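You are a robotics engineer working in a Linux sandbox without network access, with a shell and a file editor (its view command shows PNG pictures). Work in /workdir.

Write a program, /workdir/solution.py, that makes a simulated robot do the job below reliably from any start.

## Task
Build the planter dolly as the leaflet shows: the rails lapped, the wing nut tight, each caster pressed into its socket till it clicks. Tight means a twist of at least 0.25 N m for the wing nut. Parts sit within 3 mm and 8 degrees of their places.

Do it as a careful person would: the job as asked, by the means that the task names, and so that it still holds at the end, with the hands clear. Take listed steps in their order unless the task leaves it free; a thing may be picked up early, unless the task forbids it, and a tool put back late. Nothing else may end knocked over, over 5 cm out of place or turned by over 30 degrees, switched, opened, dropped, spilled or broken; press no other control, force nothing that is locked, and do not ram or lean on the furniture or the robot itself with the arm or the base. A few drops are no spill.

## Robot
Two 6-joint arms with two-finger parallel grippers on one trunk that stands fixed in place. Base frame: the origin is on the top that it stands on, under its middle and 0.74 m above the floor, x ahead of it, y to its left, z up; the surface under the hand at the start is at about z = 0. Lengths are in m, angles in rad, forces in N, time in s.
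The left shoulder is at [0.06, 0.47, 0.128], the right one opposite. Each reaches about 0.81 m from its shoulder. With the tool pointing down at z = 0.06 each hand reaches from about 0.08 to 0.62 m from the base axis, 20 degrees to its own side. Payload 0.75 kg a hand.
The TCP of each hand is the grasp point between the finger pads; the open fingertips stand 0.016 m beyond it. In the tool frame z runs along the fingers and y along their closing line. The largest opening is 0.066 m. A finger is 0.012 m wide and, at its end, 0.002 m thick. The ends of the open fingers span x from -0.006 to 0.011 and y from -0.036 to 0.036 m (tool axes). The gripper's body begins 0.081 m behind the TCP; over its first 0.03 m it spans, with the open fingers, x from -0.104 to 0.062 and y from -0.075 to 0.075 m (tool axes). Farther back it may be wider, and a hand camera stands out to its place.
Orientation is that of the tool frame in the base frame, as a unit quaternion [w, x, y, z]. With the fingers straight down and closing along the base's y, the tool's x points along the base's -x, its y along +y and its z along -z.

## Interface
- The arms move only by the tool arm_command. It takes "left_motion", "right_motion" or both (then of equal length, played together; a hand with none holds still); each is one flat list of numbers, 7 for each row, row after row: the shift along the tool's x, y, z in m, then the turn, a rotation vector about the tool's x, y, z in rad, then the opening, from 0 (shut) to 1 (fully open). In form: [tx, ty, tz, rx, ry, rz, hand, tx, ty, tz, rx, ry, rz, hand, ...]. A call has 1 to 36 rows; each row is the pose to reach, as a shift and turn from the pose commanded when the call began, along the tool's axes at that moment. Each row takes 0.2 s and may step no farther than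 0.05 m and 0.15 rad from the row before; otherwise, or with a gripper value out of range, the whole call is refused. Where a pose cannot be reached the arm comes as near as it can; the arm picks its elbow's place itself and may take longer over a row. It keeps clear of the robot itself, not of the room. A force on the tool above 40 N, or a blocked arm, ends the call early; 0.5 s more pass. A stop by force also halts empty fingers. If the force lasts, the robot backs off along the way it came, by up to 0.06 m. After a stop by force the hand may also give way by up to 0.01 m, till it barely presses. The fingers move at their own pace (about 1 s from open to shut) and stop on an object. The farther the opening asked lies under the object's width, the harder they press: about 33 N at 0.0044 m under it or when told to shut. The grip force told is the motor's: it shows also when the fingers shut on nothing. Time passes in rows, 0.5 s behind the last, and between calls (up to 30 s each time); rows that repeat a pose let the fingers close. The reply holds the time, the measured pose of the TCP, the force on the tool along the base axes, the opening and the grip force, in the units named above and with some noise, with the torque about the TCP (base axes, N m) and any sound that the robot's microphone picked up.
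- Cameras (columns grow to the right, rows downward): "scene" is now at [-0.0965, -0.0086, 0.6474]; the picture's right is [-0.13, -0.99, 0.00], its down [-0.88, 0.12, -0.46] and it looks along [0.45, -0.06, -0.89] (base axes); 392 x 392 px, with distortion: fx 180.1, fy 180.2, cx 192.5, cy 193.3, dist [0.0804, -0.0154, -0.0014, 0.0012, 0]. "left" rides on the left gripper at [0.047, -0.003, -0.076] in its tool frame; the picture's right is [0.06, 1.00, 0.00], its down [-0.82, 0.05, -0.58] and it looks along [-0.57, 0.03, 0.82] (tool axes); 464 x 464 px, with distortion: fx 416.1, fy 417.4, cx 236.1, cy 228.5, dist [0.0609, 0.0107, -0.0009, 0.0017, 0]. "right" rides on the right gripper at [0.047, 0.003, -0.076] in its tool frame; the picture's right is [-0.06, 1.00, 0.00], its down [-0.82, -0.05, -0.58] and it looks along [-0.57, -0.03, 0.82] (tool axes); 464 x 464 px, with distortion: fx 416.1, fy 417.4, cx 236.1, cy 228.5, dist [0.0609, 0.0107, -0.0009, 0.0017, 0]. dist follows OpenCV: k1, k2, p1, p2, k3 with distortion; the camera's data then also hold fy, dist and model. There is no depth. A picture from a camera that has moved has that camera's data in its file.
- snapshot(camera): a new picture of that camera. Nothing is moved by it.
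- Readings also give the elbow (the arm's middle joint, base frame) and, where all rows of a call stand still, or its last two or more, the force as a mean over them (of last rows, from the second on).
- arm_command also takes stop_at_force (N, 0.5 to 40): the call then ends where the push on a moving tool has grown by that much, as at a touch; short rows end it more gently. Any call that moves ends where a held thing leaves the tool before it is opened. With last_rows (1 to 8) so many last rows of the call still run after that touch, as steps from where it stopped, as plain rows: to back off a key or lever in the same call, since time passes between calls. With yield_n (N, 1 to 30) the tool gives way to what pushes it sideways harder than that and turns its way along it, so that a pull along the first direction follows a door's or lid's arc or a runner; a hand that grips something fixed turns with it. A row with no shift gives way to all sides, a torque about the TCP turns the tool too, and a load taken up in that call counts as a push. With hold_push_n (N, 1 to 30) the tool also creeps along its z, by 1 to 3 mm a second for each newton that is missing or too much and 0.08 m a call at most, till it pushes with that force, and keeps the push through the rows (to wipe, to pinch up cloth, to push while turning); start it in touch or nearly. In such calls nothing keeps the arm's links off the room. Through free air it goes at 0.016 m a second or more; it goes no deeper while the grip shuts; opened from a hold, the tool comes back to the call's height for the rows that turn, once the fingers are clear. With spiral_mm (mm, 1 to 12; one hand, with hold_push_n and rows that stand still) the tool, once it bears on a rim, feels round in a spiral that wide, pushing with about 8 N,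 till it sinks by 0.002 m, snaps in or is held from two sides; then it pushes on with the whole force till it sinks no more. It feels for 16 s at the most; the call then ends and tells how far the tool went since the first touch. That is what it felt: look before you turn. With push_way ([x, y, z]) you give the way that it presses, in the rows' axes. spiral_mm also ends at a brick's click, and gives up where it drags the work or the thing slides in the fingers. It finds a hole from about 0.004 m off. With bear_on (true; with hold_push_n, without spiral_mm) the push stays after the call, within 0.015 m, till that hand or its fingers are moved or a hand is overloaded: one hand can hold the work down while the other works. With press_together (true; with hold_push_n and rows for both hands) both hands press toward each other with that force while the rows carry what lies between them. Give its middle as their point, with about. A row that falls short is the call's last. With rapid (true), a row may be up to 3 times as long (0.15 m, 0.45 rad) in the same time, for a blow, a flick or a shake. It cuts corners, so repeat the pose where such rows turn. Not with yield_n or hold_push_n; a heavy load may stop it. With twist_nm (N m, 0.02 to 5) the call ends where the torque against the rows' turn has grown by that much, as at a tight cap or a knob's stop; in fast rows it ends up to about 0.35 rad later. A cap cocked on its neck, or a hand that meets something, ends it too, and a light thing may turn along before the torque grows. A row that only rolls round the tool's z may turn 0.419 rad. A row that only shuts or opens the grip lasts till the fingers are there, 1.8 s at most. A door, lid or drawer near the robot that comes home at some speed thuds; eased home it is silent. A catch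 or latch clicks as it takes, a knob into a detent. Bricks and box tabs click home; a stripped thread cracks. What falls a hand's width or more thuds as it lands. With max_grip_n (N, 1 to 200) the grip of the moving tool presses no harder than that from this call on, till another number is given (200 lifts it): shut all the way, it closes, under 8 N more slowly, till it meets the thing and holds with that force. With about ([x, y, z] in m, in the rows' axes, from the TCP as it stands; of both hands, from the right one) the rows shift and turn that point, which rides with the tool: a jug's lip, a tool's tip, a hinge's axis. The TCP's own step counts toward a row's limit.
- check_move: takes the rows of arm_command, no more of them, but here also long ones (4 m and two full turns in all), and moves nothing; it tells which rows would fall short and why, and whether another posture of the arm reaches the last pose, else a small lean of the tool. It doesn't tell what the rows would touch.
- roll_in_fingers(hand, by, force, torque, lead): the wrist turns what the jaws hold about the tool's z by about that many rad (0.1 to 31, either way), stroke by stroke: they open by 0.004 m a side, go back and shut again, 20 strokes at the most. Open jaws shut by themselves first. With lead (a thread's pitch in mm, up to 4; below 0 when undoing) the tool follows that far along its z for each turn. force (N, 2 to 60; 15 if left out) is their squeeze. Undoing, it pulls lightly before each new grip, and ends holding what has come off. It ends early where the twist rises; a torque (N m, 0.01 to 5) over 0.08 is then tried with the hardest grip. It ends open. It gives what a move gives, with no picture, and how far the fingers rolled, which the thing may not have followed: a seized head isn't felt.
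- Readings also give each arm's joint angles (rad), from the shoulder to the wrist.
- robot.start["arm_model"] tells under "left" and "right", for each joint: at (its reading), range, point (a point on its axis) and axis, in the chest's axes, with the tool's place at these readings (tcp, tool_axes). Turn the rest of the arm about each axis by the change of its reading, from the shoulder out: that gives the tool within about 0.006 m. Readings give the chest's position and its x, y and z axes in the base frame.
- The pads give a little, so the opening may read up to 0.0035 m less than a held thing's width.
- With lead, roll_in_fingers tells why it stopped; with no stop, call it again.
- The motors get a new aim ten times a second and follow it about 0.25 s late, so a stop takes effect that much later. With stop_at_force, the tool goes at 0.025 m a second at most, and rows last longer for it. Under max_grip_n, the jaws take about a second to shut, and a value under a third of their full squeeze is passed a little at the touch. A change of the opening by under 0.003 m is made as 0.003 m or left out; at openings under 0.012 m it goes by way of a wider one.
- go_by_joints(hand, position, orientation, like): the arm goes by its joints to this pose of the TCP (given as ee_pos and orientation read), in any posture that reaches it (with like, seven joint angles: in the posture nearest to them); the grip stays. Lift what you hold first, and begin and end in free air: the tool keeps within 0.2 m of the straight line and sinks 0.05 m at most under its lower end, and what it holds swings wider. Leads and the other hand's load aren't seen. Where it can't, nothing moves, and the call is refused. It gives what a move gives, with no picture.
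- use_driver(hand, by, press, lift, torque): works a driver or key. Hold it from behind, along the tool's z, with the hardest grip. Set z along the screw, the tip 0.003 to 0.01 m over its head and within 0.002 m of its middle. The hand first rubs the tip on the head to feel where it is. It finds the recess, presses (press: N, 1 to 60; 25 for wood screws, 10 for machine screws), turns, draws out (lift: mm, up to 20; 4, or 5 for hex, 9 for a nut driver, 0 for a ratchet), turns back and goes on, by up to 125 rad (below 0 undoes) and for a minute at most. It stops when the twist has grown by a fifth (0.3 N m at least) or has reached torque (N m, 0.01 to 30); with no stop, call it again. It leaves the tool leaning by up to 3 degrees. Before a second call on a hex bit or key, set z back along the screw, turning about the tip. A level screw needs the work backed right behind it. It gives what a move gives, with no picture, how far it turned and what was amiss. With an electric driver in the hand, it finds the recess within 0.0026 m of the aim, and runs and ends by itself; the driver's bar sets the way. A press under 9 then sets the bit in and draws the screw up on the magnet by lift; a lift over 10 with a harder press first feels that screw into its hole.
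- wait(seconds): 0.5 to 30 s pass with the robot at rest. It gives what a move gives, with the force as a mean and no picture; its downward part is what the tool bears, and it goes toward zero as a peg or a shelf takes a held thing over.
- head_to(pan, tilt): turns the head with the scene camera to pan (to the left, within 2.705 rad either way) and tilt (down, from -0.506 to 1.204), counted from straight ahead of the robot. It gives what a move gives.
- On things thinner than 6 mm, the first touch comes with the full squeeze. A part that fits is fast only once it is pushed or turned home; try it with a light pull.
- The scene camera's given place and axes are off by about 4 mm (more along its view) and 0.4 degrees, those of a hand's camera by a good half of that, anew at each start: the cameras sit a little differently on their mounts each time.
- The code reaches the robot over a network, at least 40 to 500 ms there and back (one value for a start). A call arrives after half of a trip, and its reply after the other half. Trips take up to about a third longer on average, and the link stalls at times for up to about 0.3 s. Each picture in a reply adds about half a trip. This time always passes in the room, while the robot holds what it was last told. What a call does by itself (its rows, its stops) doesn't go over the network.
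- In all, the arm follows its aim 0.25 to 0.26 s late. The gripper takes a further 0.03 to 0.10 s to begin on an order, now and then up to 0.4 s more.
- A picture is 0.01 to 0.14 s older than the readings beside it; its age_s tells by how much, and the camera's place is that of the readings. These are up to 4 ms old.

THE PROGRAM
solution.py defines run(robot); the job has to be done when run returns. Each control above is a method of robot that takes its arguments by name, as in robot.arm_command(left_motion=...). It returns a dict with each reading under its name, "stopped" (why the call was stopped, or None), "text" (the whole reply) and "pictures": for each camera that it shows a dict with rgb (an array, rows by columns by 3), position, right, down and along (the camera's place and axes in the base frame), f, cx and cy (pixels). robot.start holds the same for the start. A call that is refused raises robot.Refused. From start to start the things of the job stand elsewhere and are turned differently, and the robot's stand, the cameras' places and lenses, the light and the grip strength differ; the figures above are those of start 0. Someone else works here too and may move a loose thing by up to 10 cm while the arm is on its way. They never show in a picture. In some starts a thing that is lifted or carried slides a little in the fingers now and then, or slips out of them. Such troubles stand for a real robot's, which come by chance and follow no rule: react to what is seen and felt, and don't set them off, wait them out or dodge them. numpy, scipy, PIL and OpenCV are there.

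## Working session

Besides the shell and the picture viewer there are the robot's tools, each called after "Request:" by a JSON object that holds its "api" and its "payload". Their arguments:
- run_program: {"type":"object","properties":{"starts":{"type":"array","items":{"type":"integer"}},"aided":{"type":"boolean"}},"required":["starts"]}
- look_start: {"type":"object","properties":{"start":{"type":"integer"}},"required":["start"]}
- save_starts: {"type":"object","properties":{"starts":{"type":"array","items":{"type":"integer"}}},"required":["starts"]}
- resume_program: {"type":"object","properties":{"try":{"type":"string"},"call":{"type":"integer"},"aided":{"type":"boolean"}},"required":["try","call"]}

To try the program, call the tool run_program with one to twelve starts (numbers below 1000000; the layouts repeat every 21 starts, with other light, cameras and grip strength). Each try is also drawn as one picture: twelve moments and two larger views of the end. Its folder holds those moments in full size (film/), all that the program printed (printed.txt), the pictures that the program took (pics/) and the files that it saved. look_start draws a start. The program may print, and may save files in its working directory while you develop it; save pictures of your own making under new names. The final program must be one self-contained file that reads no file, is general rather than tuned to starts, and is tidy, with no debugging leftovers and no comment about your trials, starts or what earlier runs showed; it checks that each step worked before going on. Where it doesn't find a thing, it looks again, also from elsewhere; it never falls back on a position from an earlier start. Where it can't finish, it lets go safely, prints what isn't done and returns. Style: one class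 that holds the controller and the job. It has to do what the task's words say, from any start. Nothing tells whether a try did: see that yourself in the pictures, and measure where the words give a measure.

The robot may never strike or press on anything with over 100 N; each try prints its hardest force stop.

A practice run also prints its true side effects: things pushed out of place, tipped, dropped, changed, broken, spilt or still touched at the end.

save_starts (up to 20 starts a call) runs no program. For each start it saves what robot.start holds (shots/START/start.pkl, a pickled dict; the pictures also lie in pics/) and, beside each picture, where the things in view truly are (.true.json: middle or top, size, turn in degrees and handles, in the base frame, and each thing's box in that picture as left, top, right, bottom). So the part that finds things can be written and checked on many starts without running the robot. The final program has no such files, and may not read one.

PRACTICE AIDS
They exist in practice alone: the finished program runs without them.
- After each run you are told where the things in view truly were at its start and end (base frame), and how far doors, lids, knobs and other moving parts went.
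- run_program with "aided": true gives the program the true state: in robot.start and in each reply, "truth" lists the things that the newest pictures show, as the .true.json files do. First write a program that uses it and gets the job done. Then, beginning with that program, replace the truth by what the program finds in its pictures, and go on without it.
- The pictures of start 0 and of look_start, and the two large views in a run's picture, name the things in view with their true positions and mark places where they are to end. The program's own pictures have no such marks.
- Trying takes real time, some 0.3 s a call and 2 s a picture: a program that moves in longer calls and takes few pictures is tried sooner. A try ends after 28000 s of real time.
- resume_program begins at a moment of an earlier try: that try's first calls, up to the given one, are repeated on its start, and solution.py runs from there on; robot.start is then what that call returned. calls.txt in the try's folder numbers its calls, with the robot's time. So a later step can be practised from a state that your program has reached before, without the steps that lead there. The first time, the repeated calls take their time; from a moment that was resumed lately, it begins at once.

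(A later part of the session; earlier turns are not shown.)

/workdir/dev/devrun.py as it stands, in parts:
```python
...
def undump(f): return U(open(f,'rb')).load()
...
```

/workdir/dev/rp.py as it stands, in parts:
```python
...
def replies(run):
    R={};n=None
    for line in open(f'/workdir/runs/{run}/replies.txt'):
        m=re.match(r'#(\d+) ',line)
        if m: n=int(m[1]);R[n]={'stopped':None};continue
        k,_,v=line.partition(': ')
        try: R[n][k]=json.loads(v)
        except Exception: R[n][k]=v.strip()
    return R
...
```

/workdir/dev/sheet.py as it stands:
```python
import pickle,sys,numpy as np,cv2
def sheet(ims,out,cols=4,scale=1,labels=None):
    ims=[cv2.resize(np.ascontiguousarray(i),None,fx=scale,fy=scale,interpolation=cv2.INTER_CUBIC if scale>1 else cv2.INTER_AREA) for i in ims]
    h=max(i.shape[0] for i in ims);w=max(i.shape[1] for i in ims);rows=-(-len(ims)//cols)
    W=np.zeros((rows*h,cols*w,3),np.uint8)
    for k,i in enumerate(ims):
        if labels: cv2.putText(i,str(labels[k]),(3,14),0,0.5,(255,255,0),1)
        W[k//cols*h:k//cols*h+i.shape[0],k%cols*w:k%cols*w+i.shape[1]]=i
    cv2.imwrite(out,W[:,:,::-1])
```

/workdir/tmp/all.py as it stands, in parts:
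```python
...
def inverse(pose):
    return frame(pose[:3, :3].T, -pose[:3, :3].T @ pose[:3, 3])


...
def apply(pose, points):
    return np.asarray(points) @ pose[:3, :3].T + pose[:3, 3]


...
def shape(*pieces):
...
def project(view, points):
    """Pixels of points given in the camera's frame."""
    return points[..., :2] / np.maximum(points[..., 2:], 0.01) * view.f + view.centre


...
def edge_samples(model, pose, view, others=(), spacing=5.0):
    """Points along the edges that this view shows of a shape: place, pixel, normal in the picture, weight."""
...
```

View /workdir/tmp/a.png

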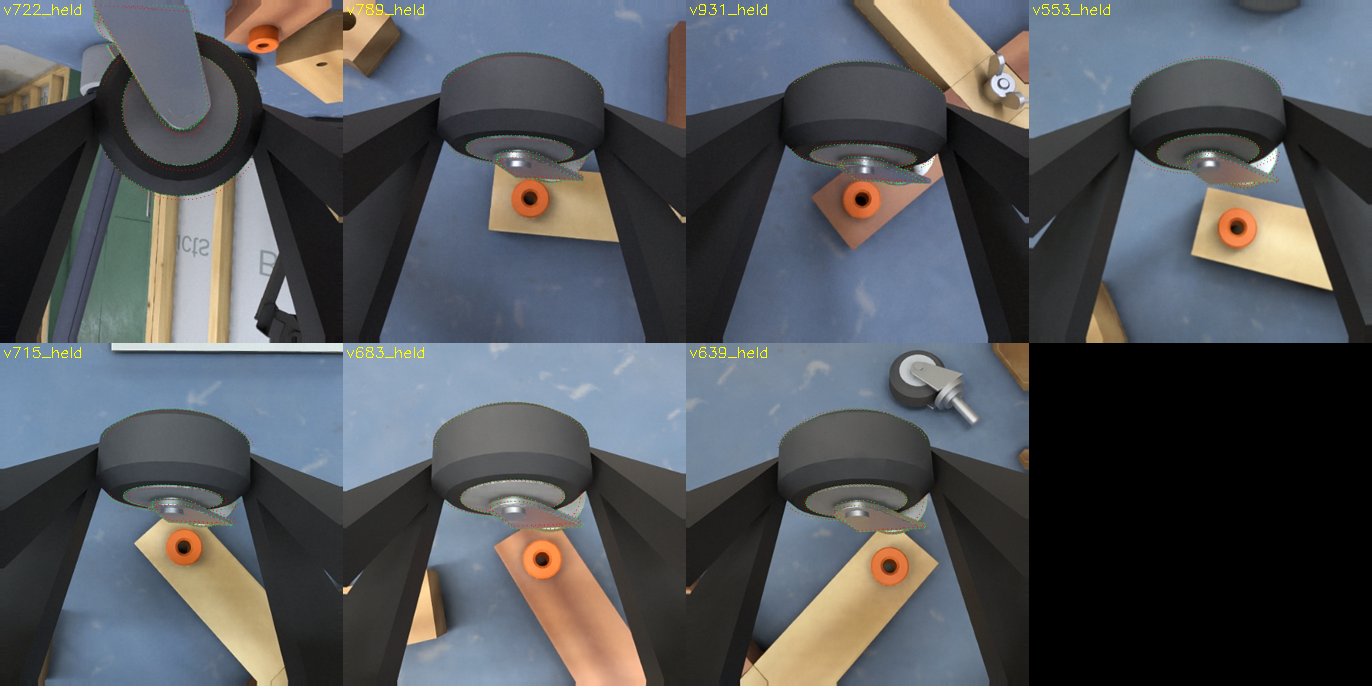

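```bash
cd /workdir; cat > dev/d9.py <<'EOF'
from rp import *
ims=[]
for f,S in [('035_start4/v683_held',2.6),('035_start2/v931_held',2.6),('035_start5/v598_held',2.0),('035_start5/v060_held',2.0),('033_start1/v270_held',3.2),('035_start2/v141_held',4)]:
    v,k,before,found,others,w=undump('/workdir/runs/'+f+'.pkl')
    im=cv2.resize(np.uint8(255*(v.rgb/255.)**.7),None,fx=S,fy=S,interpolation=cv2.INTER_CUBIC)
    for p in edge_samples(k.shape,found,v,(),6).pixels: cv2.circle(im,tuple(int(round(x)) for x in (p+.5)*S-.5),1,(0,255,0),-1)
    c=(project(v,apply(inverse(v.pose)@found,np.array(AXLE)*MM if k is CASTER else k.shape.middle))*S).astype(int);im=np.pad(im,((350,350),(350,350),(0,0)))
    ims.append(im[c[1]+60:c[1]+640,c[0]+20:c[0]+680])
sheet(ims,'/workdir/tmp/a.png',3,0.72)
EOF
cd dev; python3 d9.py
```

```text
(no output)
```

View /workdir/tmp/a.png

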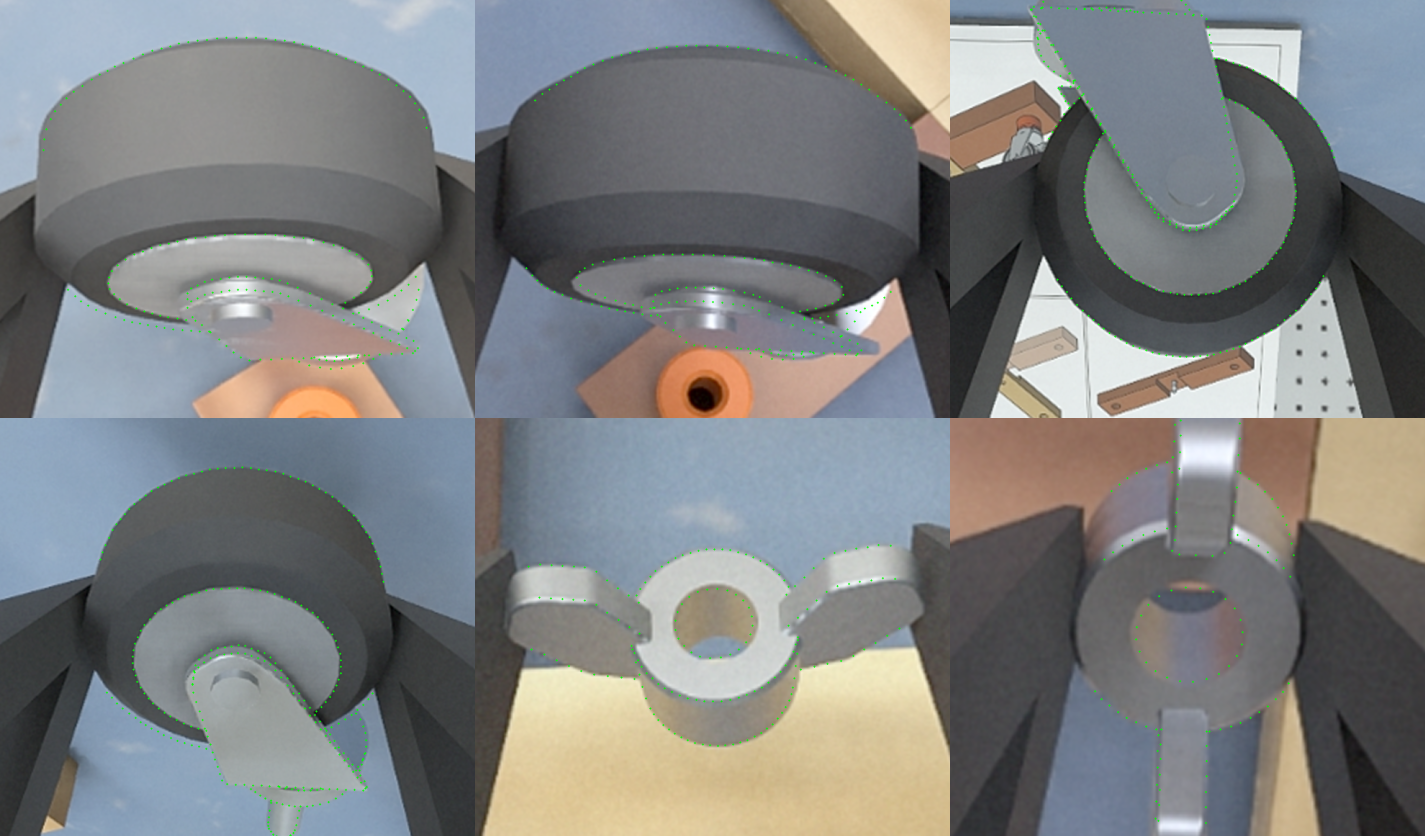

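```bash
cd /workdir; ls; wc -l src/*.py; cat solution.py; ls runs | tail -20
```

```text
dev
mont.py
pics
runs
shots
solution.py
src
start0
tmp
  157 src/10_geometry.py
  147 src/20_shapes.py
   78 src/22_kinds.py
  153 src/30_vision.py
   88 src/32_specks.py
  159 src/34_search.py
   20 src/40_helpers.py
   98 src/42_grasps.py
  199 src/50_motion.py
  200 src/60_look.py
  133 src/70_plan.py
  171 src/80_hands.py
   66 src/85_nut.py
  157 src/90_job.py
 1826 total
import sys; sys.path.insert(0,'/workdir/dev')
from devrun import *
def run(robot):
    full(robot)
022_start0
023_start0
024_start0
025_start0
026_start0
027_start0
028_start0
029_start0
030_start0
031_start0
032_start0
033_start1
033_start2
034_start1
035_start2
035_start3
035_start4
035_start5
035_start6
035_start7
```

```bash
cd /workdir; cat src/10_geometry.py src/20_shapes.py src/22_kinds.py
```

```text
"""Builds the planter dolly: laps the rails, tightens the wing nut, sets the sockets, presses in the casters.

The hand cameras survey the table. Specks of the table top that show in several pictures calibrate both
arms, and shape models fitted to the pictures' edges give the parts' poses. Every grasp is planned against
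a height map of what was seen, and every step is checked by sight and feel before the next one begins.
"""
import itertools
import math
from collections import Counter
from contextlib import suppress
from types import SimpleNamespace as Record

import cv2
import numpy as np
from scipy.spatial import ConvexHull
from scipy.spatial.transform import Rotation

MM = 0.001
DEG = math.pi / 180
UP = np.array([0.0, 0.0, 1.0])


# ---------------------------------------------------------------- rigid motions

def rx(angle):
    c, s = math.cos(angle), math.sin(angle)
    return np.array([[1, 0, 0], [0, c, -s], [0, s, c]])


def ry(angle):
    c, s = math.cos(angle), math.sin(angle)
    return np.array([[c, 0, s], [0, 1, 0], [-s, 0, c]])


def rz(angle):
    c, s = math.cos(angle), math.sin(angle)
    return np.array([[c, -s, 0], [s, c, 0], [0, 0, 1]])


def frame(turn=np.eye(3), place=(0, 0, 0)):
    pose = np.eye(4)
    pose[:3, :3], pose[:3, 3] = turn, place
    return pose


def inverse(pose):
    return frame(pose[:3, :3].T, -pose[:3, :3].T @ pose[:3, 3])


def shifted(pose, by):
    return frame(pose[:3, :3], pose[:3, 3] + by)


def apply(pose, points):
    return np.asarray(points) @ pose[:3, :3].T + pose[:3, 3]


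def from_twist(twist):
    return frame(cv2.Rodrigues(np.array(twist[3:], float))[0], twist[:3])


def to_twist(pose):
    return np.r_[pose[:3, 3], Rotation.from_matrix(pose[:3, :3]).as_rotvec()]


def unit(vectors):
    return vectors / np.maximum(np.linalg.norm(vectors, axis=-1, keepdims=True), 1e-12)


def wrap(angle, period=2 * math.pi):
    return (angle + period / 2) % period - period / 2


def heading(pose):
    return math.atan2(pose[1, 0], pose[0, 0])


def apart(a, b):
    """Distance and angle between two poses."""
    cosine = (np.trace(a[:3, :3].T @ b[:3, :3]) - 1) / 2
    return np.linalg.norm(a[:3, 3] - b[:3, 3]), math.acos(np.clip(cosine, -1, 1))


# ---------------------------------------------------------------- the arms

HANDS = ('left', 'right')
SIDE = {'left': 1, 'right': -1}
SHOULDER = {hand: np.array([0.06, 0.47 * SIDE[hand], 0.128]) for hand in HANDS}
READING_SIGN = {'left': np.array([-1, 1, 1, -1, 1, -1]), 'right': np.ones(6)}
UPPER_ARM, FOREARM, WRIST_TO_TCP = np.array([0.05955, 0, 0.3]), 0.3, 0.1997
JOINT_LOW = np.array([-2.6, -1.6, 0.5, -2.0, 0.3, -2.95])
JOINT_HIGH = np.array([2.6, 1.17, 2.85, 2.0, 2.12, 2.95])
JOINT_PLAY = np.array([2.8, 17, 4.2, 2.2, 2.4, 2.2]) / 1000
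JOINT_STIFFNESS = np.array([200, 200, 200, 60, 60, 60])
TOOL_DOWN = np.diag([-1.0, 1.0, -1.0])


def arm_chain(hand, q):
    """The tool's pose, and a point on and the direction of each joint's axis."""
    base = rz(q[0])
    upper = base @ ry(q[1])
    fore = upper @ ry(q[2])
    rolled = fore @ rz(q[3])
    tool = rolled @ ry(q[4]) @ rz(q[5])
    elbow = SHOULDER[hand] + upper @ UPPER_ARM
    wrist = elbow + fore[:, 2] * FOREARM
    points = np.array([SHOULDER[hand], SHOULDER[hand], elbow, wrist, wrist, wrist])
    axes = np.array([UP, base[:, 1], base[:, 1], fore[:, 2], rolled[:, 1], tool[:, 2]])
    return frame(tool, wrist + tool[:, 2] * WRIST_TO_TCP), points, axes


def forward(hand, q):
    return arm_chain(hand, q)[0]


def backward(hand, pose):
    """The elbow-up joint angles that give this tool pose; None if it is out of reach."""
    x, y, z = pose[:3, 3] - pose[:3, 2] * WRIST_TO_TCP - SHOULDER[hand]
    out, upper, kink = math.hypot(x, y), math.hypot(*UPPER_ARM), math.atan2(UPPER_ARM[0], UPPER_ARM[2])
    cosine = (out * out + z * z - upper * upper - FOREARM ** 2) / (2 * upper * FOREARM)
    if abs(cosine) >= 1:
        return None
    bend = math.acos(cosine)
    pan = math.atan2(y, x)
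    lift = math.atan2(out, z) - math.atan2(FOREARM * math.sin(bend), upper + FOREARM * cosine) - kink
    wrist = (rz(pan) @ ry(lift + bend + kink)).T @ pose[:3, :3]
    return np.array([pan, lift, bend + kink, math.atan2(wrist[1, 2], wrist[0, 2]),
                     math.acos(np.clip(wrist[2, 2], -1, 1)), math.atan2(wrist[2, 1], -wrist[2, 0])])


def nearby_joints(hand, q, pose):
    """The joint angles that give a pose very near to that of q."""
    tool, points, axes = arm_chain(hand, q)
    slope = np.c_[np.cross(axes, tool[:3, 3] - points), axes].T
    miss = np.r_[pose[:3, 3] - tool[:3, 3], to_twist(pose @ inverse(tool))[3:]]
    return q + np.linalg.lstsq(slope, miss, rcond=1e-3)[0]


def sag(hand, q):
    """How far each soft joint's command has to lie beyond its angle to carry the arm's weight."""
    tool, points, axes = arm_chain(hand, q)
    tool_lever = np.cross(axes, tool[:3, 3] - points)[:, 2]
    wrist_lever = np.cross(axes, points[4] - points)[:, 2]
    return tool_lever * [0, 0.02, 0.012, 0.037, 0.015, 0] + wrist_lever * [0, 0.018, 0.008, 0, 0, 0]


def bearing(hand, q, force):
    """How far the joints' commands have to lead for a blocked tool to press straight down with this force."""
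    tool, points, axes = arm_chain(hand, q)
    lever = np.cross(axes, tool[:3, 3] - points)[:, 2]
    return -force * lever / JOINT_STIFFNESS - JOINT_PLAY * np.tanh(lever / 0.05)


def opening_for(width):
    return float(np.interp(width / MM, [0, 10, 20, 32.8, 50, 66], [0, 0.15, 0.3, 0.5, 0.75, 1]))


# ---------------------------------------------------------------- shapes (drawn in mm, kept in m)

def solid(corners):
    corners = np.asarray(corners, float) * MM
    middle = (corners.max(0) + corners.min(0)) / 2
    hull = ConvexHull(corners)
    return Record(corners=corners[hull.vertices], faces=corners[hull.simplices], middle=middle,
                  planes=np.unique(np.round(hull.equations, 6), axis=0),
                  radius=np.linalg.norm(corners - middle, axis=1).max())


def skin(solids, spacing):
    """Points spread over the faces of convex solids."""
    points = []
    for face in np.concatenate([s.faces for s in solids]):
        n = math.ceil(np.linalg.norm(face - np.roll(face, 1, 0), axis=1).max() / spacing)
        shares = [(i, j, n - i - j) for i in range(n + 1) for j in range(n + 1 - i)]
        points.append(np.array(shares) @ face / n)
    points = np.concatenate([s.corners for s in solids] + points)
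    return points[np.unique(np.round(points / spacing * 1.5), axis=0, return_index=True)[1]]


def lathe(profile, at=(0, 0, 0), axes=(0, 1, 2), sides=32, creases=True, cuts=()):
    """A turned piece. profile: (radius, height) up its outside; cuts: where a new convex part begins."""
    def point(radius, height, angle):
        return np.array([radius * math.cos(angle), radius * math.sin(angle), height])[list(axes)]

    step = 2 * math.pi / sides
    slopes = np.diff(np.array(profile, float), axis=0)
    normals = unit(np.c_[slopes[:, 1], -slopes[:, 0]])
    edges = []
    for angle, (k, corner) in itertools.product(np.arange(sides) * step, enumerate(profile[:-1])):
        start = point(*corner, angle) + at
        if k > 0 and corner[0] > 0:
            edges.append((start, point(*corner, angle + step) + at, point(*normals[k - 1], angle + step / 2),
                          point(*normals[k], angle + step / 2), creases and normals[k - 1] @ normals[k] < 0.9))
        if normals[k][0] > 0.1:
            edges.append((start, point(*profile[k + 1], angle) + at, point(*normals[k], angle - step / 2),
                          point(*normals[k], angle + step / 2), False))
    return edges, [[point(*corner, n * step) + at for corner in profile[i:j] for n in range(sides)]
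                   for i, j in itertools.pairwise([0, *cuts, len(profile)])]


def prism(outline, y0, y1, convex_parts=None):
    """An outline of (x, z) corners, anticlockwise, pulled from y0 to y1."""
    sides = np.roll(outline, -1, 0) - np.array(outline, float)
    normals = unit(np.c_[sides[:, 1], np.zeros(len(sides)), -sides[:, 0]])
    edges = []
    for k, ((x, z), (dx, dz)) in enumerate(zip(outline, sides)):
        edges += [((x, y0, z), (x + dx, y0, z + dz), normals[k], (0, -1, 0), True),
                  ((x, y1, z), (x + dx, y1, z + dz), normals[k], (0, 1, 0), True),
                  ((x, y0, z), (x, y1, z), normals[k - 1], normals[k], normals[k - 1] @ normals[k] < 0.5)]
    return edges, [[(x, y, z) for x, z in part for y in (y0, y1)] for part in convex_parts or [outline]]


def rim(centre, radius, normal=(0, 0, 1)):
    """A circle drawn on a face: the mouth of a hole or the edge of a hub."""
    across = np.array([1.0, 0, 0]), np.cross(normal, [1.0, 0, 0])
    points = [centre + radius * (math.cos(a) * across[0] + math.sin(a) * across[1])
              for a in np.linspace(0, 2 * math.pi, 25)]
    return [(a, b, normal, normal, True) for a, b in itertools.pairwise(points)], []


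def box(x0, x1, z0, z1):
    return [(x0, z0), (x1, z0), (x1, z1), (x0, z1)]


def shape(*pieces):
    edges = [edge for piece in pieces for edge in piece[0]]
    start, end, left, right, crease = (np.array(column, float) for column in zip(*edges))
    solids = [solid(corners) for piece in pieces for corners in piece[1]]
    corners = np.concatenate([s.corners for s in solids])
    middle = (corners.max(0) + corners.min(0)) / 2
    return Record(start=start * MM, end=end * MM, left=left, right=right, crease=crease, solids=solids,
                  corners=corners, middle=middle, radius=np.linalg.norm(corners - middle, axis=1).max(),
                  skin=skin(solids, 7 * MM))


def rail(with_bolt):
    notch = [(-150, 0), (150, 0), (150, 26), (23.1, 26), (23.1, 13), (-23.1, 13), (-23.1, 26), (-150, 26)]
    ends = [box(-150, -23.1, 0, 26), box(23.1, 150, 0, 26)]
    holes = [rim((x, 0, 26), 7.75) for x in (-125, 125)]
    if with_bolt:
        bolt = lathe([(4, 13), (4, 38.8), (2.8, 40), (0, 40)], sides=20, creases=False)
        return prism(notch, -22.5, 22.5, ends + [box(-150, 150, 0, 13)]), bolt, *holes
    flipped = [(x, 26 - z) for x, z in notch[::-1]]
    return prism(flipped, -22.5, 22.5, ends + [box(-150, 150, 13, 26)]), rim((0, 0, 26), 4.35), *holes


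def crosswise(piece):
    edges, solids = piece
    turn = rz(90 * DEG).T
    return [(*(np.array(edge[:4]) @ turn), edge[4]) for edge in edges], [np.array(corners) @ turn for corners in solids]


def socket_shape():
    body = lathe([(0, 0), (6.4, 0), (7.4, 1), (7.4, 19), (12, 19), (12, 31), (0, 31)], cuts=(4,))
    return shape(body, rim((0, 0, 31), 5.7))


def nut_shape():
    wing = [(7, 3.1), (14.1, 5.9), (20.2, 14.7), (20.5, 17), (18.7, 21.5), (16.2, 22.9), (11.2, 21.7), (7, 13.7)]
    return shape(lathe([(0, 0), (8.7, 0), (8.7, 12.6), (0, 12.6)]), prism(wing, -1.75, 1.75),
                 prism([(-x, z) for x, z in wing[::-1]], -1.75, 1.75),
                 rim((0, 0, 12.6), 4), rim((0, 0, 0), 4.8, (0, 0, -1)))


def caster_shape():
    """The origin is under the collar, the stem points down, and the wheel's axle runs along y."""
    stem = [(0, -25.4), (3.3, -25.4), (3.3, 0), (8.55, 0), (8.55, 4.05), (13, 4.05), (13, 9.45), (0, 9.45)]
    fork = [(-11.8, 9.45), (13.9, 9.45)] + [(12.5 + 6.5 * math.cos(a * DEG), 35.5 + 6.5 * math.sin(a * DEG))
                                            for a in (-10, 25, 60, 95, 130, 155)]
    tyre = [(0, -9.6), (20, -9.6), (23, -6.6), (23, 6.6), (20, 9.6), (0, 9.6)]
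    return shape(lathe(stem, sides=24, cuts=(3, 5)), prism(fork, 10.8, 12.3), prism(fork, -12.3, -10.8),
                 lathe(tyre, (12.5, 0, 35.5), (1, 2, 0), creases=False),
                 *[rim((12.5, 9.6 * side, 35.5), 15.35, (0, side, 0)) for side in (-1, 1)])


def block_shape(length, width, height, holes, radius):
    return shape(prism(box(-length / 2, length / 2, 0, height), -width / 2, width / 2),
                 *[rim((x, 0, height), radius) for x in holes])


def finger_solid(side, width):
    """One finger in the tool frame, with the jaws this far apart."""
    sections = [(16, -0.5, 10, 0, 2), (-36, -24, 27, 4, 25), (-48, -25, 26, 5, 28), (-70, -19, 21, 6, 28)]
    return solid([(x, side * (y + width / MM / 2), z) for z, x0, x1, y0, y1 in sections
                  for x in (x0, x1) for y in (y0, y1)])


def fingertip_outline():
    """The edges of the fully open fingertips that the hand's camera sees against the table."""
    lines = [((7, 32.9, 16.4), (0.2, 32.9, 16.4)), ((-2.4, 33.2, 13.3), (-7.6, 34.7, -0.9)),
             ((9, 36.3, 13.9), (11.3, 41.2, 2.5))]
    start, end = np.concatenate([np.array(lines) * [1, side, 1] * MM for side in (-1, 1)]).transpose(1, 0, 2)
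    facing_camera = np.tile(-UP, (len(start), 1))
    return Record(start=start, end=end, left=facing_camera, right=facing_camera, crease=1, solids=[])


def gripper_body():
    """Slide, camera, motor, bracket and wrist in the tool frame, each with some room to spare."""
    bracket = [(-108, -86), (-127, -119), (-78, -146), (-50, -110)]
    parts = [(box(-26, 26, -103, -66), 82), (box(36, 70, -98, -66), 16), (box(-48, 18, -141, -91), 36),
             (bracket, 32), (box(-46, 46, -240, -129), 46)]
    return [solid([(x, y, z) for x, z in outline for y in (-half, half)]) for outline, half in parts]


# ---------------------------------------------------------------- the things on the table

def kind(name, model, colour=None, count=0, rests=((0, 0, 180),), hue=0):
    """rests: its ways to lie on a level top, in degrees: tipped about x, then about y, and the turn after which
    it looks the same again."""
    poses = [frame(ry(pitch * DEG) @ rx(roll * DEG)) for roll, pitch, _ in rests]
    rests = [Record(pose=shifted(pose, -UP * apply(pose, model.corners)[:, 2].min()), period=period * DEG)
             for pose, (*_, period) in zip(poses, rests)]
    return Record(name=name, shape=model, colour=colour, count=count, rests=rests, hue=hue)


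TABLE, GREY, WOOD, ORANGE = range(4)
RAIL_TOP, HOLE_SPAN, BOLT_TOP = 26 * MM, 125 * MM, 40 * MM
SOCKET_NECK, SOCKET_HEIGHT, STEM_LENGTH = 19 * MM, 31 * MM, 25.4 * MM

BOLT_RAIL = kind('bolt rail', shape(*rail(with_bolt=True)), WOOD, 1, hue=1)
CROSS_RAIL = kind('cross rail', shape(*rail(with_bolt=False)), WOOD, 1, hue=-1)
FRAME = kind('lapped rails', shape(*rail(with_bolt=True), *map(crosswise, rail(with_bolt=False))), WOOD, 1)
SOCKET_BLOCK = kind('socket block', block_shape(199, 44, 26, (-75, -25, 25, 75), 7.75), WOOD, 1)
CASTER_BLOCK = kind('caster block', block_shape(141, 70, 36, (-49, 49), 4.3), WOOD, 2)
SOCKET = kind('socket', socket_shape(), ORANGE, 4, ((0, 0, 0), (90, 0, 360), (180, 0, 0), (76, 0, 360)))
NUT = kind('wing nut', nut_shape(), GREY, 1, ((90, 0, 360), (0, 0, 180), (124, 0, 360)))
CASTER = kind('caster', caster_shape(), GREY, 4, ((90, 0, 360), (-90, 0, 360), (0, -95, 360), (0, 60, 360)))
LEAFLET = kind('leaflet', shape(prism([(0, 0), (193, 0), (165, 265), (150, 265)], -210, 210)), GREY, 1,
               ((0, 0, 180), (180, 180, 180)))
KINDS = LEAFLET, BOLT_RAIL, CROSS_RAIL, CASTER_BLOCK, SOCKET_BLOCK, SOCKET, CASTER, NUT
MAST = kind('camera mast', shape(lathe([(0, 0), (65, 0), (65, 30), (40, 30), (40, 700), (0, 700)], sides=12, cuts=(3,))))
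ARM_BASE = kind('arm base', shape(lathe([(0, 0), (114, 0), (114, 25), (75, 25), (75, 170), (0, 170)], sides=12, cuts=(3,))))
UNSEEN = kind('unseen things', shape(prism([(-200, 0), (850, 0), (850, 350), (620, 350), (500, 100), (-200, 100)], -900, 900,
                                           [box(-200, 850, 0, 100), [(500, 100), (850, 100), (850, 350), (620, 350)]])))


def thing(of_kind, pose):
    """built: it is on the dolly and moves with it; done: it is home and fast."""
    return Record(kind=of_kind, pose=pose, built=False, done=False)


def middle_of(item):
    return apply(item.pose, item.kind.shape.middle)


# ---------------------------------------------------------------- height maps

MAP_ORIGIN, MAP_CELL, MAP_SIZE = np.array([-0.2, -0.9]), 2 * MM, (525, 900)


def cell_of(points):
    cells = np.rint((points[..., :2] - MAP_ORIGIN) / MAP_CELL).astype(int)
    return cells[..., 0].clip(0, MAP_SIZE[0] - 1), cells[..., 1].clip(0, MAP_SIZE[1] - 1)


def height_map(things):
    """The height of the highest thing over each cell of the table."""
    heights = np.zeros(MAP_SIZE, np.float32)
    for item in things:
        for part in item.kind.shape.solids:
            corners = apply(item.pose, part.corners)
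            (x0, x1), (y0, y1) = cell_of(np.array([corners.min(0), corners.max(0)]))
            places = np.dstack(np.mgrid[x0:x1 + 1, y0:y1 + 1]) * MAP_CELL + MAP_ORIGIN
            normals = part.planes[:, :3] @ item.pose[:3, :3].T
            room = normals @ item.pose[:3, 3] - part.planes[:, 3] + 0.7 * MM * np.hypot(*normals[:, :2].T)
            level = (room - places @ normals[:, :2].T) / np.where(np.abs(normals[:, 2]) < 1e-6, 1e-6, normals[:, 2])
            roofs = normals[:, 2] > -1e-6
            top, bottom = level[..., roofs].min(2), level[..., ~roofs].max(2)
            patch = heights[x0:x1 + 1, y0:y1 + 1]
            np.maximum(patch, np.where(top > bottom, top, 0), out=patch)
    return heights


def widened(heights, margin):
    return cv2.dilate(heights, disc(round(margin / MAP_CELL)))


def headroom(heights, points):
    """How far the lowest of these points stays over what is under it."""
    return (points[..., 2] - heights[cell_of(points)]).min(-1)
```

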